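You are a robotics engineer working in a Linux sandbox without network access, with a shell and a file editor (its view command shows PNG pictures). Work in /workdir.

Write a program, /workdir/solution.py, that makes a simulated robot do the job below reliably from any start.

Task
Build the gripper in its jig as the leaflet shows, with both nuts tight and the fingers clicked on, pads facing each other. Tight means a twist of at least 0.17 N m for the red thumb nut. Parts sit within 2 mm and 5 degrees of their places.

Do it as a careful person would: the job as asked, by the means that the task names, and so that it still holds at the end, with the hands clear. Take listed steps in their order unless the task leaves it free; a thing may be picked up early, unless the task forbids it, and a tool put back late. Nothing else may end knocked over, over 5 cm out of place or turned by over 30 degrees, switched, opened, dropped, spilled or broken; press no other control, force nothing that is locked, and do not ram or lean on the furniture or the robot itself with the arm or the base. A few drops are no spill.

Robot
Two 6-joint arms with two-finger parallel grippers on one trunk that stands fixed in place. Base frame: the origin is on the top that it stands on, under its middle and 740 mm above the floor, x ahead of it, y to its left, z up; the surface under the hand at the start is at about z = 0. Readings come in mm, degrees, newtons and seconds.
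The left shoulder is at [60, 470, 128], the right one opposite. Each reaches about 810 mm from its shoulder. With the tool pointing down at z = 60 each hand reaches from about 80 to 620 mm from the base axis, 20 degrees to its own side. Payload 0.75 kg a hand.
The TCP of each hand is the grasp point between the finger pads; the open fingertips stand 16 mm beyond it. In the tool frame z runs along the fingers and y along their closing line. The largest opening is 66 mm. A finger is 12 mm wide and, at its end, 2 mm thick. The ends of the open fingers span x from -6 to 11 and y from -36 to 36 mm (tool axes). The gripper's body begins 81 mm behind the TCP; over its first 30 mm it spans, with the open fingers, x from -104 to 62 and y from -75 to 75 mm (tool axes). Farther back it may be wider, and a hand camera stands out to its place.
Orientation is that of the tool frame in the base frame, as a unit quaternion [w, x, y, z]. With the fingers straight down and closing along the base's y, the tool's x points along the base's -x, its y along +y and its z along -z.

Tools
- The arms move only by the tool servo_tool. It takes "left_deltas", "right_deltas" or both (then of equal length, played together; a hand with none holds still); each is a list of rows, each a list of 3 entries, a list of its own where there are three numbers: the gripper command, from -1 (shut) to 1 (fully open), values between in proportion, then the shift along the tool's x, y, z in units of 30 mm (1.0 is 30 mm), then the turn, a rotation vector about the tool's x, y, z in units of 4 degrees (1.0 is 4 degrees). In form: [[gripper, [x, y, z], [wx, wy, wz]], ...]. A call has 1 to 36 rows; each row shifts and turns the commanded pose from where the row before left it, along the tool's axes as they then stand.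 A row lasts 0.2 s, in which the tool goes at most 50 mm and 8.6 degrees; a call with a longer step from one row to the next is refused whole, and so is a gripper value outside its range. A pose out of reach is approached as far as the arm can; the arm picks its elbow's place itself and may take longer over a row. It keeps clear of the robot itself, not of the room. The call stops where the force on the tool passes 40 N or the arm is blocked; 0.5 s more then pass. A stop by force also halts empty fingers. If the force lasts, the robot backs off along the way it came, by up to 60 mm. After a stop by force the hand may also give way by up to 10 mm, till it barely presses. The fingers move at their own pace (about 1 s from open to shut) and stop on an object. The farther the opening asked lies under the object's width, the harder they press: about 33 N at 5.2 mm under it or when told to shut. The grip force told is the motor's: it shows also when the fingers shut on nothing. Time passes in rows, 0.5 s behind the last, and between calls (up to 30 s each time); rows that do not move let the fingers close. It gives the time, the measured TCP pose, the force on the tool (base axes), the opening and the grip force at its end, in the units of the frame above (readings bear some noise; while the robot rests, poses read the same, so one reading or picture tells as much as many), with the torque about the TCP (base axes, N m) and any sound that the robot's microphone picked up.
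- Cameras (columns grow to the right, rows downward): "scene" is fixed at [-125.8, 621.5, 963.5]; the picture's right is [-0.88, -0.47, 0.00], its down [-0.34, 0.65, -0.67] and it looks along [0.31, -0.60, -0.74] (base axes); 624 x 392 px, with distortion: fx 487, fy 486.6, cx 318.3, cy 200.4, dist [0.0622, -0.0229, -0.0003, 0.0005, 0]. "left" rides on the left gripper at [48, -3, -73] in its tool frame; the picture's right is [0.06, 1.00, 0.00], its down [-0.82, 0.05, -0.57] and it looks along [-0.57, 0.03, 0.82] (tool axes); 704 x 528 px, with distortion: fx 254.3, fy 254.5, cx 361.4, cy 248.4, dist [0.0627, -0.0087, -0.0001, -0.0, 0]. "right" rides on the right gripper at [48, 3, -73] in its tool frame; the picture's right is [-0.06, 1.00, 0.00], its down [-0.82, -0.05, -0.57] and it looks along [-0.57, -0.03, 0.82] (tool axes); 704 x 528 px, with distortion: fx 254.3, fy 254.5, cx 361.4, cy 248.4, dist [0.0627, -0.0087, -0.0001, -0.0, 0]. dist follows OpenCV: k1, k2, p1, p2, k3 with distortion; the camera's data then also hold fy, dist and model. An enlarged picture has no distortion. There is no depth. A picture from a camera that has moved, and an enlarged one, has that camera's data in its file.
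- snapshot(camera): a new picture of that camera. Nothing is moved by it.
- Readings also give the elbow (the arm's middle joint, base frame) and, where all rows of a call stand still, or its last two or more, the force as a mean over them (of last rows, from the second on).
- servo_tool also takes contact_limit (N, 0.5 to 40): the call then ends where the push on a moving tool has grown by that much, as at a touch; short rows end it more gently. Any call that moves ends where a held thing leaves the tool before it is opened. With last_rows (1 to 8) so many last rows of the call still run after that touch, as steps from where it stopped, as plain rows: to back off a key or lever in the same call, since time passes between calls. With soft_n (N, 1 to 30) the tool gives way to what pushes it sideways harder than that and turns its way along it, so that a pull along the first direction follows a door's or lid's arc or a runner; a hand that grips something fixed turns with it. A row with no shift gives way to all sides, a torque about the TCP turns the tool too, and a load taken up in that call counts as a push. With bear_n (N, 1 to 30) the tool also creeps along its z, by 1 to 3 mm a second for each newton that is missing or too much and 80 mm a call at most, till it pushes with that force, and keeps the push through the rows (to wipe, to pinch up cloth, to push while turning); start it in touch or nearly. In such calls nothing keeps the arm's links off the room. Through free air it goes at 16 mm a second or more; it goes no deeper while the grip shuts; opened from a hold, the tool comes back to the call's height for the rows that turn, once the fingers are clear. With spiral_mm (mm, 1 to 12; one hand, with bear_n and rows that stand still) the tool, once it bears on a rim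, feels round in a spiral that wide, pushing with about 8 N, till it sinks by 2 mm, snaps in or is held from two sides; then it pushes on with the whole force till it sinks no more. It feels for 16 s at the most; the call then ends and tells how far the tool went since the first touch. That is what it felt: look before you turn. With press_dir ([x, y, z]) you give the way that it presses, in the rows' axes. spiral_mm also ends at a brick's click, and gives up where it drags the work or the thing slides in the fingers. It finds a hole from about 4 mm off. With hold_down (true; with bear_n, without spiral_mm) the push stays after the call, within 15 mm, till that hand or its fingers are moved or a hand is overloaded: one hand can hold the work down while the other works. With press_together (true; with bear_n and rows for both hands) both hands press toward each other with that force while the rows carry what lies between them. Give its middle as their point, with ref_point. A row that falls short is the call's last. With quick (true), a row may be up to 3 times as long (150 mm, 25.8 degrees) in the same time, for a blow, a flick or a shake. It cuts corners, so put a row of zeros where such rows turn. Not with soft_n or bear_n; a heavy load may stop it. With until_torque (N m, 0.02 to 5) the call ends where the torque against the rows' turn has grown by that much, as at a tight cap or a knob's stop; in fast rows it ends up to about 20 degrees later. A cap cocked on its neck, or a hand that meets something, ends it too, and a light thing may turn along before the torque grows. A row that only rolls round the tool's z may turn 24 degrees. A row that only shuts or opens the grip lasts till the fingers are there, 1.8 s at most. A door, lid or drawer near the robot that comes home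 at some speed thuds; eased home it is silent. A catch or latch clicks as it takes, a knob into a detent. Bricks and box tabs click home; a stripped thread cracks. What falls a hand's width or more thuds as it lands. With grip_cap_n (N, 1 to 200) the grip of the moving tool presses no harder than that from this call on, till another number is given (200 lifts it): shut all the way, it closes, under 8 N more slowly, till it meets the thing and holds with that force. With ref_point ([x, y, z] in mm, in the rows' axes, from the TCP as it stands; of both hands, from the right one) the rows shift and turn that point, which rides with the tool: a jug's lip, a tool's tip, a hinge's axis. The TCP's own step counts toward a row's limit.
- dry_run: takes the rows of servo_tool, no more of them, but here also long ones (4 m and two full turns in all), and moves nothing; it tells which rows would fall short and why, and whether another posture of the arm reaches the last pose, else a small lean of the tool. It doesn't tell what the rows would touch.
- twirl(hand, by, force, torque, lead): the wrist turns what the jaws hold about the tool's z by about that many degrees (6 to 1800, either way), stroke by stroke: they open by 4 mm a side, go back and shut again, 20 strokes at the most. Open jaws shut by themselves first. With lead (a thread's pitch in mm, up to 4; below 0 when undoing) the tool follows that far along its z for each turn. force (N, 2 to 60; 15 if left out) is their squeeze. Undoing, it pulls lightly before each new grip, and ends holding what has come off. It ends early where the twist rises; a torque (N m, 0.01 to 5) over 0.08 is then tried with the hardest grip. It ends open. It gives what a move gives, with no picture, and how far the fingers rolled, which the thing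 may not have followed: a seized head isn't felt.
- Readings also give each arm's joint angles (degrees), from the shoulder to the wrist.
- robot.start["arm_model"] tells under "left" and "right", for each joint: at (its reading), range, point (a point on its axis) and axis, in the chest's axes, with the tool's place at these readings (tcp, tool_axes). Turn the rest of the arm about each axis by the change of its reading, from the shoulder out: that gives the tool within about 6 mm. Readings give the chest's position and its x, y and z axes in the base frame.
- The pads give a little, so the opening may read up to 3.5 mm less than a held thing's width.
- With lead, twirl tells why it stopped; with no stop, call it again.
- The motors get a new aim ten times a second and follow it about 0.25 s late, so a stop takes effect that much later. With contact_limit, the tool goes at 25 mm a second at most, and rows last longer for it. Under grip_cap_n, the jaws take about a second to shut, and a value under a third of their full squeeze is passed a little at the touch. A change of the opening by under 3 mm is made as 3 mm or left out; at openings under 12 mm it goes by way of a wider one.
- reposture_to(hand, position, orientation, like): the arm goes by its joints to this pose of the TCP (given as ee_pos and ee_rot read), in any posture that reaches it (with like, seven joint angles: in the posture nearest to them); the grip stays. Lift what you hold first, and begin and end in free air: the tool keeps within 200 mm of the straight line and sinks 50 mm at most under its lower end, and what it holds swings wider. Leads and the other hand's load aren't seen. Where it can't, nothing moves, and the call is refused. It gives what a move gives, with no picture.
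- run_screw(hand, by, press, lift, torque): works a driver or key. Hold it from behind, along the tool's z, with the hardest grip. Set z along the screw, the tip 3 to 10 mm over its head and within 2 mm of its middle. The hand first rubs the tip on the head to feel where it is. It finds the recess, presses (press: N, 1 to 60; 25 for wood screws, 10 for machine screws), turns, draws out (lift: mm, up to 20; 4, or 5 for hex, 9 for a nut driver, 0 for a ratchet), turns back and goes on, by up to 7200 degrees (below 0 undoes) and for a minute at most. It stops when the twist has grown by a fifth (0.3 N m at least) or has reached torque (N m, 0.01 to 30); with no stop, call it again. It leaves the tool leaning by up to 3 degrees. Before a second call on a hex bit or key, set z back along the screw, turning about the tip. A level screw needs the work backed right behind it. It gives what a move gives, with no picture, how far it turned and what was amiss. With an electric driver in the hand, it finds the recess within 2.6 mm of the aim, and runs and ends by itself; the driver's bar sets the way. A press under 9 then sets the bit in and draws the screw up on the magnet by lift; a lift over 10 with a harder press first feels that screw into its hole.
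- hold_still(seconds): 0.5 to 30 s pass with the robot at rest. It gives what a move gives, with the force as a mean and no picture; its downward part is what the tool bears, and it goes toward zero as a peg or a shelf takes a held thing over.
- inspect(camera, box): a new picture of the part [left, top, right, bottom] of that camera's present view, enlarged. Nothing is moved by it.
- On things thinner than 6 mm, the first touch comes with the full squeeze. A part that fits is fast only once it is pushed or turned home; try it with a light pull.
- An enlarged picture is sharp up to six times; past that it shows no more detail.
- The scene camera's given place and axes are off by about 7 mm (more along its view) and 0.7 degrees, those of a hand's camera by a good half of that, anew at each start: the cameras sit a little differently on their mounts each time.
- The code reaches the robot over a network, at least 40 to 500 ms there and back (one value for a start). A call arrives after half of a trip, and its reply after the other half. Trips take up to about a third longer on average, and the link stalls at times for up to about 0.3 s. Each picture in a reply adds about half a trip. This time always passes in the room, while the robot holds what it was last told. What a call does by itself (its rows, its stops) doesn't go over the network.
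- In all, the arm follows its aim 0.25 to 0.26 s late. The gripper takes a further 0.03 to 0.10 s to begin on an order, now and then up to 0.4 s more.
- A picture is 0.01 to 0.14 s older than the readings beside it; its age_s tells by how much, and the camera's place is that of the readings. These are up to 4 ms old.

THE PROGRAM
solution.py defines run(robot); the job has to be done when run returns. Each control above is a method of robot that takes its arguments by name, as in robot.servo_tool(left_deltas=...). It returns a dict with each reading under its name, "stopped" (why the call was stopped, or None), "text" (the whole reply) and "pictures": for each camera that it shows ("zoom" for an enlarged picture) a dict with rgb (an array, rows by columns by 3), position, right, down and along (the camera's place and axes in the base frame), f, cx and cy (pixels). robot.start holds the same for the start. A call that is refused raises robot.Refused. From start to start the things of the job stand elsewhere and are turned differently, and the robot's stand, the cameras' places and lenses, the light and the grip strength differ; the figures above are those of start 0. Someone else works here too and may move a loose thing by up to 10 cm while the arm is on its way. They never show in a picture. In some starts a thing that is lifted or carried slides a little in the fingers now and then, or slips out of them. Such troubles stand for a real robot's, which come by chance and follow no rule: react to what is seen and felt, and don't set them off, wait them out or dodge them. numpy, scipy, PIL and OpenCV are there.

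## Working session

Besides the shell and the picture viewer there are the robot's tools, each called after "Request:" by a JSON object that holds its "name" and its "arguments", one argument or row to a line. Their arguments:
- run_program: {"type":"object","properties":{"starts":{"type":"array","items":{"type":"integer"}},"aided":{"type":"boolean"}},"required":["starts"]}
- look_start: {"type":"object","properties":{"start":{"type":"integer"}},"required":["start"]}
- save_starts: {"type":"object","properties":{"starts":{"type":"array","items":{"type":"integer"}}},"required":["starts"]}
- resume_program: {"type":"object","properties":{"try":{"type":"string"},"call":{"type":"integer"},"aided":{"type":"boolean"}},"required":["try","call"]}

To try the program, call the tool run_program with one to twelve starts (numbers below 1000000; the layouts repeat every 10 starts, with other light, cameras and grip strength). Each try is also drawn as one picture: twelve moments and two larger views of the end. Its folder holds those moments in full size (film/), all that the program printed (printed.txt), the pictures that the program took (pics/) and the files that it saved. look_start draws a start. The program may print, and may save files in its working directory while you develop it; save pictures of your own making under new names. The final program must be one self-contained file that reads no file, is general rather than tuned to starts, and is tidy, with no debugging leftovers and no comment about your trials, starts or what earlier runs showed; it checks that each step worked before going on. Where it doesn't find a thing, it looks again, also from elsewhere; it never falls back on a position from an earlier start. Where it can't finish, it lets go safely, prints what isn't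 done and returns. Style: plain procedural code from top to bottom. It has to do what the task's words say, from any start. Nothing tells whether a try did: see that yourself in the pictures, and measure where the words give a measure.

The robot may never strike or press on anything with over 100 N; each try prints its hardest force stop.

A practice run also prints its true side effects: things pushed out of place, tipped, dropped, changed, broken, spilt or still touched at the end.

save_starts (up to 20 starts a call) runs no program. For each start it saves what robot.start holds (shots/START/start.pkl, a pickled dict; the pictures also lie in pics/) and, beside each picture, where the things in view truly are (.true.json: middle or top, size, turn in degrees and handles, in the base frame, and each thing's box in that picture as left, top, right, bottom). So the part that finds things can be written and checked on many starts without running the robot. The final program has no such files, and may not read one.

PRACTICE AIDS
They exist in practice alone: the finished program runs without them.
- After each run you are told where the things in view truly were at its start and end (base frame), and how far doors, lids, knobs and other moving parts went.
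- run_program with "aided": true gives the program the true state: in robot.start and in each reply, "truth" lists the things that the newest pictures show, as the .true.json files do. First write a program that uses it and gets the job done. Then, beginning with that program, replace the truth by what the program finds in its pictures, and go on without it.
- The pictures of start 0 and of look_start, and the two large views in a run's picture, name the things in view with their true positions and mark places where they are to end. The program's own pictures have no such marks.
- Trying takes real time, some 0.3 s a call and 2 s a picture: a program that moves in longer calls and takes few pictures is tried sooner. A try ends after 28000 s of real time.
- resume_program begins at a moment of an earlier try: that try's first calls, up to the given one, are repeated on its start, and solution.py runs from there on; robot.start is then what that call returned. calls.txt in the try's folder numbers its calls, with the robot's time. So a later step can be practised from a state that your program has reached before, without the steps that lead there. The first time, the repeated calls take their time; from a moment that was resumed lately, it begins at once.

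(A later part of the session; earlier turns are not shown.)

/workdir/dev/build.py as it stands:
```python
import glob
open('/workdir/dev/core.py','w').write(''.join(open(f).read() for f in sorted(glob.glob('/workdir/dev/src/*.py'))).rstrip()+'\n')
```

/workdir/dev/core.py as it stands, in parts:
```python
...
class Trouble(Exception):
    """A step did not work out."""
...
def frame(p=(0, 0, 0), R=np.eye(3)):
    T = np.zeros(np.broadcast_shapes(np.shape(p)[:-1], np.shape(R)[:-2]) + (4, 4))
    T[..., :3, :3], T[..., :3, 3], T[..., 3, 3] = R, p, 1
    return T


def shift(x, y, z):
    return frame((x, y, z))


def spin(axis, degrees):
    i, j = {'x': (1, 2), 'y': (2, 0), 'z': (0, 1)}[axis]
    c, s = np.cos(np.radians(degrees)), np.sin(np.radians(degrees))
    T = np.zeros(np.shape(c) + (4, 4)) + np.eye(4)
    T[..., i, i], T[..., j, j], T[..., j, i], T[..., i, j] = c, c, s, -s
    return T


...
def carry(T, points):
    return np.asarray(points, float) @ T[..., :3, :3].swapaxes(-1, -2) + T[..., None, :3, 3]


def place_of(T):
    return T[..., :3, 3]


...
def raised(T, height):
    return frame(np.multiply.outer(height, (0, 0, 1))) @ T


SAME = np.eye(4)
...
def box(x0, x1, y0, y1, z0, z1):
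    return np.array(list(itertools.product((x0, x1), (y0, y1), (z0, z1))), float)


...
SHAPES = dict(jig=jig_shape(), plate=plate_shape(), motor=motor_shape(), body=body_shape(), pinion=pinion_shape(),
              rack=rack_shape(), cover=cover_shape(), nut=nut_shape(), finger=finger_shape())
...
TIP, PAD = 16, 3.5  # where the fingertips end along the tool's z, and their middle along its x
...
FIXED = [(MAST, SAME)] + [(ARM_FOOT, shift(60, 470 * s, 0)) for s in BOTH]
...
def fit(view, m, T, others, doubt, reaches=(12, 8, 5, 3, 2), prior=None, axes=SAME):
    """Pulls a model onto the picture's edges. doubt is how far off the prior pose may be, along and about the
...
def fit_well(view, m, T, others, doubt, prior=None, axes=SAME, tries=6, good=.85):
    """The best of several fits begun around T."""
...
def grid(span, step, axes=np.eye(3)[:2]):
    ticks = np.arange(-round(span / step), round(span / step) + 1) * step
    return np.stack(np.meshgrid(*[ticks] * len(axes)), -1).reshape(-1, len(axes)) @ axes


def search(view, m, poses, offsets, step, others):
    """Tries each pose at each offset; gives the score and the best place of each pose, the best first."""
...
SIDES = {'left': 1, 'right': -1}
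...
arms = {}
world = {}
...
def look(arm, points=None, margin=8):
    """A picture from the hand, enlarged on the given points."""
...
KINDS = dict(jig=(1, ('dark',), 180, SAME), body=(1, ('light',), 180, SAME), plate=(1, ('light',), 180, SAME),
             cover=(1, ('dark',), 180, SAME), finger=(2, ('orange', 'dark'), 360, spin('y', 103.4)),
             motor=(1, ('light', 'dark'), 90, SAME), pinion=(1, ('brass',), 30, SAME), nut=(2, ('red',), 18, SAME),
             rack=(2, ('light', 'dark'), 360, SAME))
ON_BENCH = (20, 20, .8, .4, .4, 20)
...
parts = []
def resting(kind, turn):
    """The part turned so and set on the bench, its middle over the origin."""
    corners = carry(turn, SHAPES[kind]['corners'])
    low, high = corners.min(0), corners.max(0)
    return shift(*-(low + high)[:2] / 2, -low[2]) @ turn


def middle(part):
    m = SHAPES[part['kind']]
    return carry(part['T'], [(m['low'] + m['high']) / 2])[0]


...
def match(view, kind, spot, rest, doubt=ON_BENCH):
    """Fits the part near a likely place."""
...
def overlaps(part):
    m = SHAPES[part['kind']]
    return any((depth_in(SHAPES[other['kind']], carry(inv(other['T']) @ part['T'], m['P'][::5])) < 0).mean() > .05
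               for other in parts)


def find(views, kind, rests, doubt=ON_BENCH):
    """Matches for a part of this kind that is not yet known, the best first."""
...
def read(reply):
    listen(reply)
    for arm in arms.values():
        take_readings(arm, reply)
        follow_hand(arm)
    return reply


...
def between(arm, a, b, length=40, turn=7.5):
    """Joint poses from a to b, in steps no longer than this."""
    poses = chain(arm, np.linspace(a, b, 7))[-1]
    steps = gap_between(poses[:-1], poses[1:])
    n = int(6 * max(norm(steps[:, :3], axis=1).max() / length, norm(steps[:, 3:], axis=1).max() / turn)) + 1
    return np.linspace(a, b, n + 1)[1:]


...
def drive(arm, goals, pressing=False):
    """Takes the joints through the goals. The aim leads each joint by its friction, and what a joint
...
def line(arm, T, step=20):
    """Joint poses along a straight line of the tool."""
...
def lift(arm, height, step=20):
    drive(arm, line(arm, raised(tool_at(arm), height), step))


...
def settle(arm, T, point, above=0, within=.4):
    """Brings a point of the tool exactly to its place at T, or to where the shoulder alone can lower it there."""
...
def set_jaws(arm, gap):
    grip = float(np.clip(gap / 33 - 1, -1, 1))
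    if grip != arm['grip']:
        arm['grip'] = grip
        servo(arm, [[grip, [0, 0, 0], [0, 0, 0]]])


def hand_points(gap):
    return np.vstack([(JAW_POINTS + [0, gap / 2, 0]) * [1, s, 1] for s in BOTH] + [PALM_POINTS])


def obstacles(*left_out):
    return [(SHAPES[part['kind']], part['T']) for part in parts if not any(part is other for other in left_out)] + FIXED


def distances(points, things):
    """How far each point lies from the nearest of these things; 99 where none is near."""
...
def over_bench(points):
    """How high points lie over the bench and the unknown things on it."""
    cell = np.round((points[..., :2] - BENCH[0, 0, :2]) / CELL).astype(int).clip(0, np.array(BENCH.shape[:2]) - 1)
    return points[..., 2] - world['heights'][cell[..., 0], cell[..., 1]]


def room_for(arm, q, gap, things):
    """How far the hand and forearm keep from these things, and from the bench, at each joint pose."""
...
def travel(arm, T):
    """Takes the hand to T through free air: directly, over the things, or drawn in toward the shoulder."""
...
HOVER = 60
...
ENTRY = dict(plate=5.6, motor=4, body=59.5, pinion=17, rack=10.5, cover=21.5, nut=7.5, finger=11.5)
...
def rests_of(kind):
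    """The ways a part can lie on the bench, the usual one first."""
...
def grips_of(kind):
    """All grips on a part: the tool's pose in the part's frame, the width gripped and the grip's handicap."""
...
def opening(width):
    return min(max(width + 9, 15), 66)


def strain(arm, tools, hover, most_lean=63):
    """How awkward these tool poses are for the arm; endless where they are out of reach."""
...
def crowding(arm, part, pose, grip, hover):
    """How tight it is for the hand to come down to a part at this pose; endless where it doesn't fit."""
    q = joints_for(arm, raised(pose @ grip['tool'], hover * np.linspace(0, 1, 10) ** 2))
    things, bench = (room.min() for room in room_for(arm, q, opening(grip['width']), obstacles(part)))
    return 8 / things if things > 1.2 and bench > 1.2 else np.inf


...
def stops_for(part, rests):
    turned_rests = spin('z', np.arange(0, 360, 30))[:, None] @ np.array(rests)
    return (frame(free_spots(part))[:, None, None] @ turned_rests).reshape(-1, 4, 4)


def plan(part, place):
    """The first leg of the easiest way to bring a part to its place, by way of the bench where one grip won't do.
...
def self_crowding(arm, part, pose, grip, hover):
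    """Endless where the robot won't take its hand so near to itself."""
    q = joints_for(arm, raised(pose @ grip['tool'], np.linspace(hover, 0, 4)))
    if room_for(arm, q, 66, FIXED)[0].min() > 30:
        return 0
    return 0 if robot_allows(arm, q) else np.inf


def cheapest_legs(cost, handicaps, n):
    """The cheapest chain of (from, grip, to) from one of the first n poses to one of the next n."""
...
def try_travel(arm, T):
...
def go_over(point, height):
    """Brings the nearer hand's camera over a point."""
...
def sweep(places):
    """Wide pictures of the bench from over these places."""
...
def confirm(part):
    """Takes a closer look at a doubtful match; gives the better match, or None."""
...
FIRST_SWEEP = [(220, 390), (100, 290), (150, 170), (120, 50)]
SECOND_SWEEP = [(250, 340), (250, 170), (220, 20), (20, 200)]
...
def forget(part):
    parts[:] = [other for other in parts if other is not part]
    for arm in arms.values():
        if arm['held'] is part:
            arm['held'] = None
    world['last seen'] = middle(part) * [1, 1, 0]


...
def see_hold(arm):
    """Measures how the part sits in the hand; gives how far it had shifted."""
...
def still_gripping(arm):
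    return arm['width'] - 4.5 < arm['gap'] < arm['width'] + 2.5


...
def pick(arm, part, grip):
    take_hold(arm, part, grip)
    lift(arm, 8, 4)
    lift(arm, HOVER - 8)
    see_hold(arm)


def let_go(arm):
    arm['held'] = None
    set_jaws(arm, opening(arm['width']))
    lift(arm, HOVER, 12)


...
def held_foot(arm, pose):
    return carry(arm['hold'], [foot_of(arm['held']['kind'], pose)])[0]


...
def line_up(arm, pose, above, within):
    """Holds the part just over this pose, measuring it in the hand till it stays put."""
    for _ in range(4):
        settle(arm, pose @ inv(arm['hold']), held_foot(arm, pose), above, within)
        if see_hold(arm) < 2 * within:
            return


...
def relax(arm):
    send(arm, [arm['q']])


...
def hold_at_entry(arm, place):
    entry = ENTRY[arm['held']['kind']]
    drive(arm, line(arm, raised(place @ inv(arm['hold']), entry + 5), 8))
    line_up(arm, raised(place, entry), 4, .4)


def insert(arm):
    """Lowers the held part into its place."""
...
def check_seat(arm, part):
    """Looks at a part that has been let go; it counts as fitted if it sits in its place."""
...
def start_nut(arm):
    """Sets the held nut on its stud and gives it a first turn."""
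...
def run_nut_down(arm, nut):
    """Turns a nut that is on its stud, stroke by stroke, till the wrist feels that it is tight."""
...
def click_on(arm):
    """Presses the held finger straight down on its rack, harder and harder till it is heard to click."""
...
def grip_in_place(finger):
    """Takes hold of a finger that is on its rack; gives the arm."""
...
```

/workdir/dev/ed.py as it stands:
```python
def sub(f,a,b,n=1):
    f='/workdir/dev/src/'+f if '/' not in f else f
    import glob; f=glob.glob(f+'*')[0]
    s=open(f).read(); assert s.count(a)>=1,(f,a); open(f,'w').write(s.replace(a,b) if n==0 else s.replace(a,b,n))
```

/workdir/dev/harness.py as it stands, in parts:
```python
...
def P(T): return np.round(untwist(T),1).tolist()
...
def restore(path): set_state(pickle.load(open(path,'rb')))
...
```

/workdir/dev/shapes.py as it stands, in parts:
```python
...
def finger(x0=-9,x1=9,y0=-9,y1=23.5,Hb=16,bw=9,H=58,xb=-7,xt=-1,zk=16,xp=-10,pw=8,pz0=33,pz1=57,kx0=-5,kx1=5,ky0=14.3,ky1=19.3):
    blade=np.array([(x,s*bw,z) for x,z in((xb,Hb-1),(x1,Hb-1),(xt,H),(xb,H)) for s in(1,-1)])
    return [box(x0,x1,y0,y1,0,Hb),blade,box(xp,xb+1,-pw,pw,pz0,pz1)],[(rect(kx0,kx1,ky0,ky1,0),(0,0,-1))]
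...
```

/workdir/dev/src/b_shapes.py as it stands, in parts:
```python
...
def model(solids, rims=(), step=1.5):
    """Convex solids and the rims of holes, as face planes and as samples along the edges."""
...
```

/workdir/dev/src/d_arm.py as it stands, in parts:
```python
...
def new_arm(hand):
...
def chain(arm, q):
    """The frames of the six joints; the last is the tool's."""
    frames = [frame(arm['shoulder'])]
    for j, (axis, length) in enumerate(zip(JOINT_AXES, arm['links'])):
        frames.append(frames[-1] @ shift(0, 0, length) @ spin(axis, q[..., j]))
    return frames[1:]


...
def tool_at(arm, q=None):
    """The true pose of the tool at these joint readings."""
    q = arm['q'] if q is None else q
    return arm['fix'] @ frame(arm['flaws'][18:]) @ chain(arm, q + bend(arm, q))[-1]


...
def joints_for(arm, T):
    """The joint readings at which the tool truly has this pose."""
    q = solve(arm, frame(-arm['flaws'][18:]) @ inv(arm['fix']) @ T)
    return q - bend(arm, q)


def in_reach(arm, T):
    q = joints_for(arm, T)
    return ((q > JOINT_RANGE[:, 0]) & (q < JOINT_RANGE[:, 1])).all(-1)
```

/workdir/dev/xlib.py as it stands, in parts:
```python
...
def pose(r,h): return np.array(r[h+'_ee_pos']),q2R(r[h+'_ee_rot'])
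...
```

```bash
cd /workdir/dev; export OPENBLAS_NUM_THREADS=1; cat > e13.py <<'EOF'
from ed import sub
sub('a_','import functools\n','import contextlib\nimport functools\n')
# finding
sub('f_','''def match(view, kind, spot, rest, doubt=ON_BENCH):''','''def match(view, kind, spot, rest, doubt=ON_BENCH, tries=0):''')
sub('f_','''    fits = [fit(view, m, T, others, doubt, (8, 5, 3, 2)) for T in starts]
''','''    fits = [fit_well(view, m, T, others, doubt, tries=tries, reaches=(8, 5, 3, 2)) for T in starts]
''')
sub('c_','''def fit_well(view, m, T, others, doubt, prior=None, axes=SAME, tries=6, good=.85):''','''def fit_well(view, m, T, others, doubt, prior=None, axes=SAME, tries=6, good=.85, reaches=(12, 8, 5, 3, 2)):''')
sub('c_','''def fit(view, m, T, others, doubt, reaches=(12, 8, 5, 3, 2), prior=None, axes=SAME):''','''def fit(view, m, T, others, doubt, reaches, prior=None, axes=SAME):''')
sub('c_','best = fit(view, m, T, others, doubt, prior=prior, axes=axes)','best = fit(view, m, T, others, doubt, reaches, prior, axes)')
sub('c_','fit(view, m, start, others, doubt, prior=prior, axes=axes)','fit(view, m, start, others, doubt, reaches, prior, axes)')
sub('f_',"if part['score'] > .3 and","if part['score'] > .35 and")
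sub('i_','''    """Brings the nearer hand's camera over a point."""''','''    """Brings the nearer hand's camera over a point; gives the arm, or None where neither gets there."""''')
sub('i_','''                return arm
    raise Trouble('no place to look from')
''','''                set_jaws(arm, 66)
                return arm
''')
sub('i_','''def confirm(part):
    """Takes a closer look at a doubtful match; gives the better match, or None."""
    arm = go_over(middle(part), 110)
    set_jaws(arm, 66)
    view = look(arm, carry(part['T'], SHAPES[part['kind']]['corners']), 30)
    rest = resting(part['kind'], frame(R=part['T'][:3, :3]))
    found = match(view, part['kind'], frame((*middle(part)[:2], 0)), rest)
    return max((part for part in found if part['score'] > .6 and not overlaps(part)), key=lambda part: part['score'], default=None)


def seek(kind, views, rests):
    """Finds one more part of this kind, in these pictures or else in new ones from all over the bench."""
    refuted = []
    for batch in itertools.chain([views], ([view] for view in sweep(SECOND_SWEEP + FIRST_SWEEP))):
        for part in find(batch, kind, rests)[:4]:
            if part['score'] > .75 or all(norm(middle(part) - place) > 15 for place in refuted):
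                refuted.append(middle(part))
                part = part if part['score'] > .75 else confirm(part)
                if part:
                    parts.append(part)
                    return part
    raise Trouble(f'a {kind} is nowhere to be seen')
''','''def confirm(arm, part):
    """Takes a closer look at a doubtful match; gives the better match, or None."""
    kind = part['kind']
    view = look(arm, carry(part['T'], SHAPES[kind]['corners']), 30)
    found = match(view, kind, frame((*middle(part)[:2], 0)), resting(kind, frame(R=part['T'][:3, :3])), tries=6)
    return max((part for part in found if part['score'] > .6 and not overlaps(part)), key=lambda part: part['score'], default=None)


def seek(kind, views, rests):
    """Finds one more part of this kind, in these pictures or else in new ones from all over the bench."""
    checked = []
    for batch in itertools.chain([views], ([view] for view in sweep(SECOND_SWEEP + FIRST_SWEEP))):
        found = find(batch, kind, rests)[:4]
        while found:
            part = found.pop(0)
            if part['score'] < .75:
                if sum(norm(middle(part) - place) < 15 for place in checked) >= (2 if part['score'] > .55 else 1):
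                    continue
                checked.append(middle(part))
                arm = go_over(middle(part), 110 if len(checked) % 2 else 140)
                part = arm and confirm(arm, part)
                if arm and not part:
                    found = [other for other in find([look(arm)], kind, rests)[:1] if other['score'] > .5] + found
            if part:
                parts.append(part)
                return part
    raise Trouble(f'a {kind} is nowhere to be seen')
''')
# planning
sub('h_','''    rack=[(0, 6.9, [(20, 1.55, 16)], (1, 3.5), 0), (90, 14, [(20, 1.55, 16)], (1, 3.5), 1)],''',
'''    rack=[(0, 7, [(20, 1.5, 16)], (1, 3.5), 0), (90, 14, [(20, 1.5, 16)], (1, 3.5), 1),
          (0, 9.7, [(-18.8, .15, 5), (0, .15, 5)], (1, 3), 5)],''')
sub('h_','''def crowding(arm, part, pose, grip, hover):
    """How tight it is for the hand to come down to a part at this pose; endless where it doesn't fit."""
    q = joints_for(arm, raised(pose @ grip['tool'], hover * np.linspace(0, 1, 10) ** 2))
    things, bench = (room.min() for room in room_for(arm, q, opening(grip['width']), obstacles(part)))
    return 8 / things if things > 1.2 and bench > 1.2 else np.inf
''','''def crowding(arm, part, pose, grip, hover, least=1.2):
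    """How tight it is for the hand to come down to a part at this pose; endless where it doesn't fit."""
    q = joints_for(arm, raised(pose @ grip['tool'], hover * np.linspace(0, 1, 10) ** 2))
    things, bench = (room.min() for room in room_for(arm, q, opening(grip['width']), obstacles(part)))
    return 8 / max(things, 1) if min(things, bench) > least else np.inf
''')
sub('h_','''def plan(part, place):
    """The first leg of the easiest way to bring a part to its place, by way of the bench where one grip won't do.
    Gives the arm, the grip, the part's pose as that grip counts it, where to put it, and whether that is its place."""
''','''def plan(part, place=None):
    """The first leg of the easiest way to bring a part to its place, by way of the bench where one grip won't do.
    With no place given, any roomy spot will do. Gives the arm, the grip, the part's pose as that grip counts it,
    where to put it, and whether that is its place; or None where there is no way."""
''')
sub('h_',"poses = np.concatenate([part['T'] @ turns, place @ turns, stops])","poses = np.concatenate([part['T'] @ turns, (part['T'] if place is None else place) @ turns, stops])\n        goals = np.arange(2 * n, len(poses)) if place is None else np.arange(n, 2 * n)")
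sub('h_','cheapest_legs(cost, handicaps, n):\n            ends','cheapest_legs(cost, handicaps, n, goals):\n            ends')
sub('h_',"poses[b], len(legs) == 1","poses[b], b < 2 * n")
sub('h_','''    raise Trouble(f'no way to bring the {kind} to its place')
''','')
sub('h_','''def cheapest_legs(cost, handicaps, n):
    """The cheapest chain of (from, grip, to) from one of the first n poses to one of the next n."""''','''def cheapest_legs(cost, handicaps, n, goals):
    """The cheapest chain of (from, grip, to) from one of the first n poses to one of the goals."""''')
sub('h_','''        best = min(best, (reached[n:2 * n].min(), count + 1, n + reached[n:2 * n].argmin()), key=lambda b: b[0])
''','''        best = min([best] + [(reached[goal], count + 1, goal) for goal in goals], key=lambda b: b[0])
''')
# handling
sub('j_handle',"SEATED = dict(rack=(2.9, 1.7, 2, 3), nut=(2, 2, 3, 4), finger=(8, 2, 2.5, 4))",
"""# How far a fitted part may seem to be from its place: along it, across it, in height and in its lean.
SEATED = dict(plate=(1.7, 1.7, 2.5, 2), motor=(1.7, 1.7, 2.3, 3), body=(1.7, 1.7, 3.2, 2), pinion=(1.7, 1.7, 3, 4),
              rack=(2.9, 1.7, 2.8, 3), cover=(1.7, 1.7, 3.2, 2), nut=(2, 2, 3.5, 4), finger=(8, 2, 3, 4))""")
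sub('j_handle',"SEATED.get(part['kind'], (1.7, 1.7, 2, 3))","SEATED[part['kind']]")
sub('j_handle','''    if fits[0][1] < arm['sharpness'] - .08:
        pivot = view['tool'] @ shift(PAD, 0, 10)
        swung = pivot @ spin('y', np.arange(-30, 31, 5)) @ inv(pivot) @ before
        starts = search(view, m, swung, grid(12, 1, view['tool'][:3, [0, 2]].T), 1, others)[:3]
        fits += [fit_well(view, m, T, others, (3, .6, 3, 1.5, 6, 1.5), axes=view['tool'], tries=2) for _, T in starts]
''','''    pivot = view['tool'] @ shift(PAD, 0, 10)
    for swing, turn, step, loss in ((30, 0, 1, .08), (60, 18, 2, .16)):
        if max(quality for _, quality, _ in fits) < arm['sharpness'] - loss:
            turns = spin('y', np.arange(-swing, swing + 1, 5))[:, None] @ spin('z', np.arange(-turn, turn + 1, 6))
            starts = search(view, m, pivot @ turns.reshape(-1, 4, 4) @ inv(pivot) @ before,
                            grid(12, step, view['tool'][:3, [0, 2]].T), step, others)
            fits += [fit_well(view, m, T, others, (3, .6 * step, 3, 1.5 * step, 6, 1.5 * step), axes=view['tool'], tries=2)
                     for _, T in starts[:4]]
''')
sub('j_handle','''def set_down(arm, pose):
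    """Sets the held part on the bench."""
    part = arm['held']
    travel(arm, raised(pose @ inv(arm['hold']), HOVER - 15))
    see_hold(arm)
    drive(arm, line(arm, raised(pose @ inv(arm['hold']), 8), 12))
    line_up(arm, pose, 4, 1)
''','''def present_grip(arm):
    return dict(tool=inv(arm['hold']), width=arm['width'])


def check_room(arm, pose):
    """Makes sure that the part, as it now sits in the hand, can still be put at this pose."""
    part, grip = arm['held'], present_grip(arm)
    if not (still_gripping(arm) and in_reach(arm, pose @ grip['tool']) and crowding(arm, part, pose, grip, 30, -1) < np.inf):
        raise Trouble(f'the {part["kind"]} has slid too far in the hand')


def set_down(arm, pose):
    """Sets the held part on the bench."""
    part = arm['held']
    travel(arm, raised(pose @ inv(arm['hold']), HOVER - 15))
    with contextlib.suppress(Trouble):
        see_hold(arm)
    check_room(arm, pose)
    drive(arm, line(arm, raised(pose @ inv(arm['hold']), 8), 12))
    settle(arm, pose @ inv(arm['hold']), held_foot(arm, pose), 4, 1)
''')
sub('j_handle','''def line_up(arm, pose, above, within):
    """Holds the part just over this pose, measuring it in the hand till it stays put."""
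    for _ in range(4):
        settle(arm, pose @ inv(arm['hold']), held_foot(arm, pose), above, within)
        if see_hold(arm) < 2 * within:
            return


''','')
sub('j_handle','''def hold_at_entry(arm, place):
    entry = ENTRY[arm['held']['kind']]
    drive(arm, line(arm, raised(place @ inv(arm['hold']), entry + 5), 8))
    line_up(arm, raised(place, entry), 4, .4)
''','''def hold_at_entry(arm, place):
    """Holds the part just over the entry of its place, measuring it in the hand till it stays put."""
    entry = raised(place, ENTRY[arm['held']['kind']])
    check_room(arm, place)
    drive(arm, line(arm, raised(entry @ inv(arm['hold']), 5), 8))
    for _ in range(4):
        settle(arm, entry @ inv(arm['hold']), held_foot(arm, entry), 4)
        if see_hold(arm) < .8:
            return
''')
sub('j_ofingers','''    arm, grip, *_ = plan(finger, finger['T'])
''','''    leg = plan(finger, finger['T'])
    if not leg:
        raise Trouble('no room to take hold of the finger')
    arm, grip = leg[:2]
''')
sub('g_','''def route_is_clear(arm, corners):
    path = np.vstack([corners[:1]] + [between(arm, a, b, 12, 5) for a, b in zip(corners, corners[1:])])
    things, tools = obstacles(arm['held']), tool_at(arm, path)
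    room = np.minimum(*room_for(arm, path, arm['gap'], things))
    if arm['held']:
        points = carry(tools @ arm['hold'], SKINS[arm['held']['kind']])
        room = np.minimum(room, np.minimum(distances(points, things), over_bench(points)).min(-1))
''','''def clearance(arm, q):
    """How far the hand and what it holds keep from all else, at each joint pose."""
    things = obstacles(arm['held'])
    room = np.minimum(*room_for(arm, q, arm['gap'], things))
    if arm['held']:
        points = carry(tool_at(arm, q) @ arm['hold'], SKINS[arm['held']['kind']])
        room = np.minimum(room, np.minimum(distances(points, things), over_bench(points)).min(-1))
    return room


def route_is_clear(arm, corners):
    path = np.vstack([corners[:1]] + [between(arm, a, b, 12, 5) for a, b in zip(corners, corners[1:])])
    room, tools = clearance(arm, path), tool_at(arm, path)
''')
sub('b_','''SKINS = {''','''SHAPES['assembly'] = model([box(-70, 70, -29, 29, 0, 95)], step=50)
SKINS = {''')
EOF
python e13.py; cat > src/k_run.py <<'EOF'


# ---------------------------------------------------------------- the job

PLACES = dict(plate=(0, 0, 10), motor=(0, 0, 19), body=(0, 0, 22.5), pinion=(0, 0, 56.7), rack=(0, 15, 56.7),
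              cover=(0, 0, 67), nut=(53, 0, 74.5), finger=(20, 0, 77.2))
STEPS = [('plate', 0), ('motor', 0), ('body', 0), ('pinion', 0), ('rack', 0), ('rack', 1), ('cover', 0), ('nut', 0), ('nut', 1),
         ('finger', 0), ('finger', 1)]


def loose_parts():
    return [part for part in parts if not (part['fitted'] or part.get('started'))]


def is_known(part):
    return any(part is other for other in parts)


def find_missing():
    """Looks for any part that has gone missing, first where it was last seen."""
    for kind, (count, *_) in KINDS.items():
        if sum(part['kind'] == kind for part in parts) < count:
            arm = go_over(world['last seen'], 170)
            seek(kind, [look(arm)] if arm else [], rests_of(kind))


def spots_for(arm):
    """Poses on the bench for the part as it is held, the easiest first; the last resort is just as it hangs."""
    part, grip = arm['held'], present_grip(arm)
    rests = rests_of(part['kind'])
    stops = stops_for(part, rests + [resting(part['kind'], frame(R=part['T'][:3, :3]))])
    cost = strain(arm, stops @ grip['tool'], HOVER) + norm(place_of(stops) - middle(part), axis=1) / 100
    cost += 3 * (stops[:, 2, 2] < .99) + np.resize([0] * len(rests) + [6], len(stops))
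    for i in np.argsort(cost)[:np.isfinite(cost).sum()]:
        if crowding(arm, part, stops[i], grip, HOVER, 0) < np.inf and self_crowding(arm, part, stops[i], grip, HOVER) == 0:
            yield stops[i]


def free_hand(arm):
    read(robot.hold_still(seconds=1))
    part = arm['held']
    if part and not still_gripping(arm):
        forget(part)
    relax(arm)
    if part and part.get('started'):
        return let_go(arm)
    if clearance(arm, arm['q']) < 20:
        lift(arm, HOVER, 12)
    if arm['held']:
        for spot in itertools.islice(spots_for(arm), 12):
            if try_travel(arm, raised(spot @ inv(arm['hold']), HOVER - 15)):
                return set_down(arm, spot)
        raise Trouble(f'no room to set the {part["kind"]} down')


def recover(arm):
    """Frees the hand and takes it clear after a step that went wrong."""
    for _ in range(4):
        try:
            return free_hand(arm) if arm['busy'] else None
        except Trouble as trouble:
            print('While freeing the hand:', trouble)
    if arm['held']:
        raise Trouble('the hand could not be freed')


def attempt(step, *arguments):
    """Takes one step; where it goes wrong, makes ready for another try."""
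    try:
        step(*arguments)
    except Trouble as trouble:
        print('Trying again:', trouble)
        for arm in arms.values():
            recover(arm)
        find_missing()


def carry_out(part, leg):
    """Picks a part up and puts it where the plan says. A grip that fails is shunned from then on."""
    arm, grip, part['T'], target, is_place = leg
    grip[arm['hand']] = grip.get(arm['hand'], 0) + 1
    pick(arm, part, grip)
    if not is_place:
        set_down(arm, target)
    else:
        part['place'] = target
        if part['kind'] == 'nut':
            start_nut(arm)
        elif part['kind'] == 'finger':
            insert(arm)
            click_on(arm)
        else:
            insert(arm)
            let_go(arm)
            check_seat(arm, part)
    grip[arm['hand']] -= 1


def bring(part, place=None):
    """Takes a part one leg on toward its place. Where there is no way, a loose neighbour is moved aside."""
    if leg := plan(part, place):
        return carry_out(part, leg)
    ends = np.array([middle(part), place_of(world['jig'])])
    for other in sorted(loose_parts(), key=lambda other: norm(middle(other) - ends, axis=1).min()):
        if other is not part and not other.get('moved') and (leg := plan(other)):
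            carry_out(other, leg)
            other['moved'] = True
            return
    raise Trouble(f'no way to move the {part["kind"]}')


def hemmed_in(part):
    """Whether the assembly, as it grows, would leave the hand no room to take this part."""
    present = parts[:]
    parts[1:] = [part, dict(kind='assembly', T=world['jig'])]
    leg = plan(part)
    parts[:] = present
    return not leg


def make_room():
    """Moves aside the parts that lie too near the jig to be taken later."""
    for _ in range(5):
        near = [part for part in loose_parts() if part['kind'] != 'plate'
                and distances(carry(part['T'], SKINS[part['kind']]), [(SHAPES['assembly'], world['jig'])]).min() < 99]
        part = next(filter(hemmed_in, near), None)
        if not part:
            return
        attempt(bring, part)


def advance(part):
    """Takes a part one stage on toward being fitted."""
    if not part.get('started'):
        return bring(part, part['place'])
    arm = arms[part['started']]
    if part['kind'] == 'nut':
        run_nut_down(arm, part)
    elif not part.get('clicked'):
        click_on(arm := grip_in_place(part))
    check_seat(arm, part)


def fit_part(kind, end):
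    place, part = world['jig'] @ spin('z', 180 * end) @ shift(*PLACES[kind]), None
    for _ in range(16):
        if not is_known(part):
            part = min((part for part in loose_parts() if part['kind'] == kind),
                       key=lambda part: norm(middle(part) - place_of(place)))
            part.update(place=place, end=end)
        attempt(advance, part)
        if part['fitted']:
            return
    raise Trouble(f'the {kind} could not be fitted')


def withdraw():
    """Sets down whatever is still held and takes both hands clear."""
    for arm in sorted(arms.values(), key=lambda arm: not arm['busy']):
        for step in (recover, park):
            try:
                step(arm)
            except Trouble as trouble:
                print('While withdrawing:', trouble)


def run(given_robot):
    global robot
    robot = given_robot
    for hand in SIDES:
        arms[hand] = new_arm(hand)
    to_do = [('find the parts', survey), ('make room by the jig', make_room)]
    to_do += [(f'fit the {"second " * end}{kind}', functools.partial(fit_part, kind, end)) for kind, end in STEPS]
    to_do += [('centre the fingers', centre_fingers)]
    try:
        while to_do:
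            to_do[0][1]()
            to_do.pop(0)
        print('The gripper is built.')
    except Trouble as trouble:
        print(f'Stopped, because {trouble}. Not done:', ', '.join(name for name, _ in to_do))
    withdraw()
EOF
python build.py; grep -n "fit(" src/*.py | grep -v "def \|fit_" | cut -c1-170
cat > rehearse.py <<'EOF'
"""offline: plans the whole job on the surveyed layouts"""
from harness import *
core.robot_allows=lambda arm,path:room_for(arm,path,66,FIXED[:1])[0].min()>-99
def lean(T): return np.degrees(np.arccos(-T[2,2].clip(-1,1)))
LOG=[]
def fake(part,leg):
    arm,grip,part['T'],target,last=leg
    r=[min(x.min() for x in room_for(arm,joints_for(arm,raised(T@grip['tool'],np.arange(0,60,6.))),opening(grip['width']),obstacles(part))[:1]) for T in (part['T'],target)]
    LOG.append('%s%s %s w%.0f x%.0f c%.0f lean%.0f/%.0f room%.0f/%.0f'%(part['kind'],'' if last else '>',arm['hand'][0],grip['width'],(grip['tool']@shift(PAD,0,TIP))[0,3],grip['cost'],lean(part['T']@grip['tool']),lean(target@grip['tool']),*r))
    part['T']=target; part['fitted']=bool(last)
core.carry_out=fake
def att(step,*a): step(*a)
core.attempt=att
def rehearse(steps=STEPS):
    LOG.clear()
    try:
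        core.make_room(); LOG.append('|')
        for k,e in steps: core.fit_part(k,e)
    except Trouble as e: LOG.append('FAIL %s'%e)
    return '; '.join(LOG)
if __name__=='__main__':
    for run in sys.argv[1:]:
        t=time.time(); restore('/workdir/runs/%s/ck_survey.pkl'%run); print(run,P(world['jig'])[:2],rehearse(),'%.0fs'%(time.time()-t),flush=True)
EOF
(python rehearse.py 033_start11 033_start12 033_start13 > o1 2>&1 &) ; timeout 500 python rehearse.py 033_start15 033_start17 033_start14 > o2 2>&1; cat o1 o2
```

```text
src/c_vision.py:94:    best = fit(view, m, T, others, doubt, reaches, prior, axes)
src/c_vision.py:100:        best = max(best, fit(view, m, start, others, doubt, reaches, prior, axes), key=lambda result: result[1])
src/i_survey.py:52:        T = fit(view, m, starts[0][1], view['fixed'], doubt, (24, 16, 12, 8))[0] if starts else T
src/j_handle.py:277:    if (misfit(part) > SEATED[part['kind']]).any():
src/j_nuts.py:53:    if (misfit(nut) > (3, 3, 13, 9)).any():
033_start11 [174.8, -48.4] rack> r w7 x21 c1 lean24/24 room12/64; |; plate l w48 x0 c1 lean0/0 room23/5; motor r w35 x0 c1 lean0/0 room32/17; body r w48 x0 c0 lean0/0 room64/11; pinion r w13 x0 c2 lean0/0 room11/6; rack l w7 x20 c2 lean0/0 room61/5; rack r w7 x20 c2 lean0/0 room64/5; cover r w48 x0 c1 lean0/0 room9/4; nut l w22 x-4 c2 lean0/0 room20/7; nut> l w22 x-3 c2 lean0/0 room64/64; nut r w22 x-4 c2 lean0/0 room64/7; finger> r w18 x3 c1 lean7/7 room61/64; FAIL no way to move the finger 72s
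033_start12 [76.0, 2.1] |; plate r w6 x-53 c12 lean12/12 room37/28; motor r w35 x1 c1 lean12/12 room35/8; body l w48 x35 c3 lean24/24 room64/9; pinion r w13 x0 c2 lean0/0 room36/6; rack l w14 x20 c3 lean12/12 room16/4; rack r w7 x20 c2 lean0/0 room64/5; cover l w48 x0 c2 lean12/12 room42/2; nut l w22 x-4 c2 lean0/0 room46/7; nut l w22 x4 c2 lean0/0 room49/7; finger> r w18 x1 c1 lean5/5 room64/64; FAIL no way to move the finger 66s
033_start15 [79.1, -0.1] |; plate r w48 x34 c3 lean24/24 room64/2; motor r w35 x1 c1 lean12/12 room25/8; body r w48 x-36 c3 lean12/12 room22/4; pinion r w13 x0 c2 lean0/0 room30/6; rack r w7 x20 c2 lean12/12 room35/4; rack r w7 x20 c2 lean0/0 room49/5; cover l w48 x0 c1 lean0/0 room64/3; nut r w22 x4 c2 lean0/0 room26/7; nut l w22 x-4 c2 lean0/0 room64/7; finger> l w18 x1 c1 lean5/5 room64/64; FAIL no way to move the finger 73s
033_start17 [75.3, -0.9] |; plate r w6 x-53 c12 lean12/12 room64/27; motor r w35 x1 c1 lean12/12 room57/8; body l w48 x-35 c3 lean24/24 room29/8; pinion r w13 x0 c2 lean0/0 room64/5; rack r w7 x20 c2 lean12/12 room9/3; rack r w7 x20 c2 lean0/0 room14/5; cover l w48 x-36 c4 lean12/12 room64/4; nut l w22 x4 c2 lean0/0 room14/7; nut r w22 x-4 c2 lean0/0 room64/7; finger> l w18 x3 c1 lean7/7 room64/64; FAIL no way to move the finger 73s
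033_start14 [173.2, -51.8] |; plate l w48 x0 c1 lean0/0 room46/5; motor l w35 x0 c1 lean0/0 room64/17; body r w48 x0 c0 lean0/0 room36/11; pinion r w13 x0 c2 lean0/0 room11/6; rack l w7 x20 c2 lean0/0 room15/5; rack l w7 x20 c2 lean12/12 room64/4; cover r w48 x-18 c3 lean12/12 room9/4; nut r w22 x-4 c2 lean0/0 room28/7; nut> l w22 x4 c2 lean0/0 room64/26; nut r w22 x-4 c2 lean0/0 room26/7; finger> r w18 x3 c1 lean7/7 room37/64; FAIL no way to move the finger 50s
```

```bash
cd /workdir/dev; export OPENBLAS_NUM_THREADS=1; grep -h "plan -> finger" ../runs/033*/out.txt | cut -c1-170 | head -12; cat > t19.py <<'EOF'
from rehearse import *
restore('/workdir/runs/033_start14/ck_nut1.pkl')
f=[p for p in parts if p['kind']=='finger'][0]
place=world['jig']@shift(*PLACES['finger'])
G=grips_of('finger'); print(len(G))
for arm in arms.values():
  for g in G:
    s=strain(arm,(place@g['tool'])[None],16,26)[0]
    if s<99:
        q=joints_for(arm,raised(place@g['tool'],31*np.linspace(0,1,10)**2))
        print(arm['hand'],g['width'],(g['tool']@shift(PAD,0,TIP))[:3,3].round(1),'lean %.0f cost %.1f strain %.1f room %.1f'%(lean(place@g['tool']),g['cost'],s,room_for(arm,q,opening(g['width']),obstacles(f))[0].min()))
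EOF
python t19.py | awk '$NF>1.2' | head -40
```

```text
590 1213s  plan -> finger left grip [0.9, 0.0, 33.9, 105.8, 0.0, 145.6] w 18.0 c 1.0 lean 5/5 last False to [401.2, 352.9, 12.5, 111.5, 50.0, -88.1] cpu 6
619 1262s  plan -> finger left grip [0.0, 0.0, 27.0, 0.0, 120.0, 0.0] w 18.0 c 1.0 lean 43/60 last False to [468.8, 359.6, 0.0, -0.0, -0.0, -90.0] 
645 1313s  plan -> finger left grip [-2.0, 0.0, 33.0, 180.0, 0.0, 0.0] w 18.0 c 0.5 lean 0/0 last True to [176.5, -30.4, 77.2, 0.0, 0.0, 89.6] 
689 1393s  plan -> finger right grip [0.0, 0.0, 27.0, 0.0, 120.0, 0.0] w 18.0 c 1.0 lean 43/60 last False to [234.1, -280.1, 0.0, 0.0, 0.0, 120.0] 
718 1456s  plan -> finger right grip [-2.0, 0.0, 33.0, 180.0, 0.0, 0.0] w 18.0 c 0.5 lean 0/0 last True to [176.2, -70.4, 77.2, -0.0, -0.0, -90.4] 
584 1066s  plan -> finger left grip [5.7, 7.2, 9.9, 0.0, 72.0, 0.0] w 32.5 c 1.6 lean 5/5 last False to [43.2, 218.1, 12.5, -0.2, 103.4, 0.2] cpu 9
611 1126s  plan -> finger left grip [0.0, 0.0, 27.0, 0.0, 120.0, 0.0] w 18.0 c 1.0 lean 43/60 last False to [200.1, 74.1, 0.0, -0.0, -0.0, -150.0] 
636 1167s  plan -> finger left grip [-2.0, 0.0, 33.0, 180.0, 0.0, 0.0] w 18.0 c 0.5 lean 0/0 last True to [76.0, 22.1, 77.2, 0.0, 0.0, 90.1] 
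682 1253s  plan -> finger right grip [0.0, 0.0, 27.0, 0.0, 120.0, 0.0] w 18.0 c 1.0 lean 43/60 last False to [219.3, -141.5, 0.0, 0.0, 0.0, 150.0] 
713 1301s  plan -> finger right grip [-2.0, 0.0, 33.0, 180.0, 0.0, 0.0] w 18.0 c 0.5 lean 0/0 last True to [76.1, -17.9, 77.2, 0.0, 0.0, -89.9] 
755 1372s  plan -> finger left grip [-2.0, 0.0, 33.0, 180.0, 0.0, 0.0] w 18.0 c 0.5 lean 0/0 last True to [76.0, 26.3, 77.2, 0.0, 0.0, 90.1] 
725 1378s  plan -> finger left grip [0.9, 0.0, 33.9, 0.0, 72.0, 0.0] w 18.0 c 1.0 lean 5/5 last False to [430.3, 323.8, 12.5, -86.5, 73.7, 68.4] cpu 7
507
left 18 [ 0.  0. 27.] lean 12 cost 0.5 strain 6.9 room 14.5
left 18 [ 0.  0. 27.] lean 0 cost 0.6 strain 0.5 room 15.5
left 18 [ 0.  0. 27.] lean 12 cost 0.7 strain 4.8 room 14.5
left 18 [ 0.  0. 27.] lean 12 cost 0.7 strain 0.5 room 14.5
left 18 [ 0.  0. 27.] lean 24 cost 0.9 strain 2.6 room 13.5
left 18 [ 0.  0. 27.] lean 24 cost 0.9 strain 1.1 room 13.5
left 18 [ 0.6  0.  24.1] lean 12 cost 0.5 strain 4.0 room 11.5
left 18 [ 0.  0. 24.] lean 0 cost 0.5 strain 0.5 room 12.5
left 18 [-0.6  0.  24.1] lean 12 cost 0.6 strain 4.8 room 11.5
left 18 [-0.6  0.  24.1] lean 12 cost 0.6 strain 0.5 room 11.5
left 18 [-1.2  0.  24.3] lean 24 cost 0.7 strain 2.6 room 10.7
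left 18 [-1.2  0.  24.3] lean 24 cost 0.7 strain 1.1 room 10.7
left 18 [ 1.5  0.  20.2] lean 12 cost 0.5 strain 2.7 room 7.6
left 18 [ 0.  0. 20.] lean 0 cost 0.5 strain 0.5 room 8.5
left 18 [-1.5  0.  20.2] lean 12 cost 0.6 strain 4.8 room 7.6
left 18 [-1.5  0.  20.2] lean 12 cost 0.6 strain 0.5 room 7.6
left 18 [-2.8  0.  20.6] lean 24 cost 0.6 strain 2.6 room 7.1
left 18 [-2.8  0.  20.6] lean 24 cost 0.6 strain 1.1 room 7.1
left 18 [-2.  0. 33.] lean 0 cost 0.5 strain 0.6 room 21.5
left 18 [-2.  0. 33.] lean 12 cost 0.7 strain 5.0 room 20.5
left 18 [-2.  0. 33.] lean 12 cost 0.7 strain 0.5 room 20.5
left 18 [-2.  0. 33.] lean 24 cost 0.9 strain 2.7 room 19.5
left 18 [-2.  0. 33.] lean 24 cost 0.9 strain 1.1 room 19.5
left 18 [-2.  0. 30.] lean 0 cost 0.5 strain 0.6 room 18.5
left 18 [-2.6  0.  30.1] lean 12 cost 0.6 strain 5.0 room 17.5
left 18 [-2.6  0.  30.1] lean 12 cost 0.6 strain 0.5 room 17.5
left 18 [-3.2  0.  30.3] lean 24 cost 0.7 strain 2.7 room 16.7
left 18 [-3.2  0.  30.3] lean 24 cost 0.7 strain 1.1 room 16.7
left 18 [-2.  0. 26.] lean 0 cost 0.5 strain 0.5 room 14.5
left 18 [-3.5  0.  26.2] lean 12 cost 0.6 strain 5.0 room 13.6
left 18 [-3.5  0.  26.2] lean 12 cost 0.6 strain 0.5 room 13.6
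left 18 [-4.8  0.  26.6] lean 24 cost 0.6 strain 2.7 room 13.1
left 18 [-4.8  0.  26.6] lean 24 cost 0.6 strain 1.1 room 13.1
left 32.5 [-0.4  7.2 10. ] lean 12 cost 2.4 strain 1.9 room 8.9
left 32.5 [-0.   7.2 10. ] lean 0 cost 2.4 strain 0.5 room 9.0
left 32.5 [ 0.4  7.2 10. ] lean 12 cost 2.4 strain 6.2 room 8.9
left 32.5 [ 0.4  7.2 10. ] lean 12 cost 2.4 strain 0.5 room 8.9
left 32.5 [0.8 7.2 9.8] lean 24 cost 2.3 strain 2.7 room 8.0
left 32.5 [0.8 7.2 9.8] lean 24 cost 2.3 strain 1.1 room 8.0
```

```bash
cd /workdir/dev; export OPENBLAS_NUM_THREADS=1; cat > t19.py <<'EOF'
from rehearse import *
restore('/workdir/runs/033_start14/ck_nut1.pkl')
f=[p for p in parts if p['kind']=='finger'][0]
G=grips_of('finger'); print(len(G)); R=[resting('finger',SAME),resting('finger',KINDS['finger'][3])]
for g in G:
    L=[lean(r@g['tool']) for r in R]
    if max(L)<70:
        print(g['width'],(g['tool']@shift(PAD,0,TIP))[:3,3].round(1),np.round(L),'low',[carry(r@g['tool'],LOW_POINTS)[:,2].round(1).tolist() for r in R],
          [round(float((carry(r@g['tool'],hand_points(opening(g['width'])))[:,2]-PADDING).min()),1) for r in R])
EOF
python t19.py | awk '$NF+0>-3' | head -60
```

```text
507
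18 [ 0.  0. 27.] [60. 43.] low [[22.7, 31.3, 12.1, 174.3], [9.6, 2.8, 110.1, -0.6]] [13.3, 0.5]
18 [ 0.  0. 27.] [60. 43.] low [[31.3, 22.7, 123.9, -22.3], [2.8, 9.6, 21.5, 155.4]] [-21.1, 2.8]
18 [ 0.  0. 27.] [48. 55.] low [[30.7, 23.3, 129.8, 8.2], [2.1, 10.3, -0.3, 155.3]] [9.4, 0.9]
18 [ 2.6  0.  25.5] [60. 43.] low [[21.2, 29.8, 10.6, 172.8], [7.5, 0.6, 107.9, -2.8]] [11.8, -1.7]
18 [ 2.6  0.  25.5] [60. 43.] low [[29.8, 21.2, 122.4, -23.8], [0.6, 7.5, 19.3, 153.2]] [-22.6, 0.6]
18 [ 2.2  0.  25. ] [48. 55.] low [[28.7, 21.3, 127.8, 6.2], [0.4, 8.6, -2.0, 153.6]] [7.4, -0.8]
18 [ 6.1  0.  23.5] [60. 43.] low [[27.8, 19.2, 120.4, -25.8], [-2.3, 4.6, 16.4, 150.3]] [-24.6, -2.3]
18 [-2.  0. 33.] [60. 43.] low [[28.7, 37.3, 18.1, 180.3], [10.2, 3.3, 110.7, -0.0]] [19.3, 1.0]
18 [-2.  0. 33.] [60. 43.] low [[37.3, 28.7, 129.9, -16.3], [3.3, 10.2, 22.0, 155.9]] [-15.1, 3.3]
18 [-2.  0. 33.] [48. 55.] low [[36.7, 29.3, 135.8, 14.2], [2.6, 10.9, 0.2, 155.8]] [15.4, 1.4]
18 [ 0.6  0.  31.5] [60. 43.] low [[27.2, 35.8, 16.6, 178.8], [8.0, 1.1, 108.5, -2.2]] [17.8, -1.2]
18 [ 0.6  0.  31.5] [60. 43.] low [[35.8, 27.2, 128.4, -17.8], [1.1, 8.0, 19.8, 153.8]] [-16.6, 1.1]
18 [ 0.2  0.  31. ] [48. 55.] low [[34.7, 27.3, 133.8, 12.2], [0.9, 9.2, -1.5, 154.1]] [13.4, -0.3]
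18 [ 4.1  0.  29.5] [60. 43.] low [[33.8, 25.2, 126.4, -19.8], [-1.8, 5.1, 16.9, 150.9]] [-18.6, -1.8]
18 [ 3.2  0.  28.3] [48. 55.] low [[32.0, 24.6, 131.1, 9.5], [-1.3, 6.9, -3.7, 151.9]] [10.7, -2.5]
32.5 [-1.7  7.2  9. ] [60. 43.] low [[4.7, 13.3, -5.9, 156.3], [15.5, 8.6, 116.0, 5.3]] [-4.7, 6.3]
32.5 [-1.7  7.2  9. ] [60. 43.] low [[13.3, 4.7, 105.9, -40.3], [8.6, 15.5, 27.3, 161.3]] [-39.1, 8.6]
32.5 [-1.5  7.2  9.3] [48. 55.] low [[13.1, 5.6, 112.1, -9.4], [7.6, 15.9, 5.2, 160.8]] [-8.3, 6.4]
32.5 [1.7 7.2 7. ] [60. 43.] low [[2.7, 11.3, -7.9, 154.3], [12.6, 5.7, 113.1, 2.4]] [-6.7, 3.4]
32.5 [1.7 7.2 7. ] [60. 43.] low [[11.3, 2.7, 103.9, -42.3], [5.7, 12.6, 24.4, 158.3]] [-41.1, 5.7]
32.5 [1.5 7.2 6.7] [48. 55.] low [[10.4, 2.9, 109.5, -12.1], [5.4, 13.6, 2.9, 158.5]] [-11.0, 4.2]
32.5 [5.2 7.2 5. ] [60. 43.] low [[0.7, 9.3, -9.9, 152.3], [9.7, 2.8, 110.1, -0.5]] [-8.7, 0.5]
32.5 [5.2 7.2 5. ] [60. 43.] low [[9.3, 0.7, 101.9, -44.3], [2.8, 9.7, 21.5, 155.4]] [-43.1, 2.8]
32.5 [4.5 7.2 4. ] [48. 55.] low [[7.7, 0.3, 106.8, -14.8], [3.1, 11.3, 0.7, 156.3]] [-13.7, 1.9]
```

```bash
cd /workdir/dev; export OPENBLAS_NUM_THREADS=1; python - <<'EOF'
from ed import sub
sub('h_',"finger=[(0, 18, [(0, 0, 27), (-2, 0, 33)], (0, 3, 7), 0)","finger=[(0, 18, [(-2.5, 0, 22), (-2.5, 0, 28), (-2, 0, 33)], (0, 4), 0)")
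EOF
python build.py; python t19.py | head -14; cat > t20.py <<'EOF'
from rehearse import *
for run in sys.argv[1:]:
    t=time.time(); restore('/workdir/runs/%s/ck_nut1.pkl'%run); print(run,P(world['jig'])[:2],rehearse(STEPS[-2:]),'%.0fs'%(time.time()-t),flush=True)
EOF
(python t20.py 033_start10 033_start12 033_start14 > o1 2>&1 &) ; timeout 500 python t20.py 033_start15 033_start17 033_start19 > o2 2>&1; sleep 10; cat o1 o2
```

```text
461
18 [-2.5  0.  22. ] [48. 55.] low [[18.3, 25.7, 28.9, 171.9], [13.9, 5.7, 109.5, -28.0]] [18.3, -26.8]
18 [-2.5  0.  22. ] [48. 55.] low [[25.7, 18.3, 124.8, 3.2], [5.7, 13.9, 3.3, 158.9]] [4.4, 4.5]
18 [-2.5  0.  22. ] [36. 67.] low [[19.1, 24.9, 50.4, 168.0], [14.4, 5.2, 100.9, -57.3]] [19.1, -56.3]
18 [-2.5  0.  22. ] [36. 67.] low [[24.9, 19.1, 126.3, 34.6], [5.2, 14.4, -18.2, 152.2]] [19.1, -17.2]
18 [-2.5  0.  28. ] [60. 43.] low [[23.7, 32.3, 13.1, 175.3], [11.8, 5.0, 112.3, 1.6]] [14.3, 2.7]
18 [-2.5  0.  28. ] [60. 43.] low [[32.3, 23.7, 124.9, -21.3], [5.0, 11.8, 23.7, 157.6]] [-20.1, 5.0]
18 [-2.5  0.  28. ] [48. 55.] low [[24.3, 31.7, 34.9, 177.9], [12.5, 4.3, 108.1, -29.4]] [24.3, -28.2]
18 [-2.5  0.  28. ] [48. 55.] low [[31.7, 24.3, 130.8, 9.2], [4.3, 12.5, 1.9, 157.5]] [10.4, 3.1]
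18 [-2.5  0.  28. ] [36. 67.] low [[25.1, 30.9, 56.4, 174.0], [13.0, 3.8, 99.5, -58.7]] [25.1, -57.6]
18 [-2.5  0.  28. ] [36. 67.] low [[30.9, 25.1, 132.3, 40.6], [3.8, 13.0, -19.6, 150.9]] [25.1, -18.6]
18 [ 1.  0. 26.] [60. 43.] low [[21.7, 30.3, 11.1, 173.3], [8.9, 2.1, 109.4, -1.3]] [12.3, -0.3]
18 [ 1.  0. 26.] [60. 43.] low [[30.3, 21.7, 122.9, -23.3], [2.1, 8.9, 20.8, 154.7]] [-22.1, 2.1]
18 [ 0.5  0.  25.3] [48. 55.] low [[21.6, 29.0, 32.3, 175.2], [10.3, 2.0, 105.8, -31.6]] [21.6, -30.4]
033_start10 [176.3, -50.4] |; finger> l w18 x2 c1 lean5/5 room17/64; finger> l w18 x-2 c1 lean55/48 room64/64; finger l w18 x-2 c1 lean0/0 room64/21; finger> r w18 x-2 c1 lean43/60 room64/64; finger r w18 x-2 c1 lean0/0 room64/11 15s
033_start12 [76.0, 2.1] |; finger> l w18 x1 c1 lean5/5 room9/39; finger> l w18 x-2 c1 lean55/48 room64/64; finger l w18 x-2 c1 lean0/0 room64/16; finger> r w18 x-2 c1 lean43/60 room30/64; finger r w18 x-2 c1 lean0/0 room64/11 19s
033_start15 [79.1, -0.1] |; finger> r w18 x2 c1 lean7/7 room64/37; finger> r w18 x-2 c1 lean55/48 room64/64; finger r w18 x-2 c1 lean0/0 room64/19; finger> l w18 x-2 c1 lean55/48 room64/64; finger l w18 x-2 c1 lean0/0 room64/16 15s
033_start17 [75.3, -0.9] |; finger> r w18 x-2 c1 lean55/48 room64/64; finger r w18 x-2 c1 lean0/0 room64/15; finger> l w18 x-2 c1 lean55/48 room64/64; finger l w18 x-2 c1 lean0/0 room64/16 9s
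033_start19 [174.7, -49.5] |; finger> r w18 x2 c1 lean7/7 room30/64; finger> r w18 x-2 c1 lean55/48 room64/64; finger r w18 x-2 c1 lean0/0 room64/22; finger> l w18 x-2 c1 lean55/48 room64/64; finger l w18 x-1 c1 lean12/12 room64/11 14s
```

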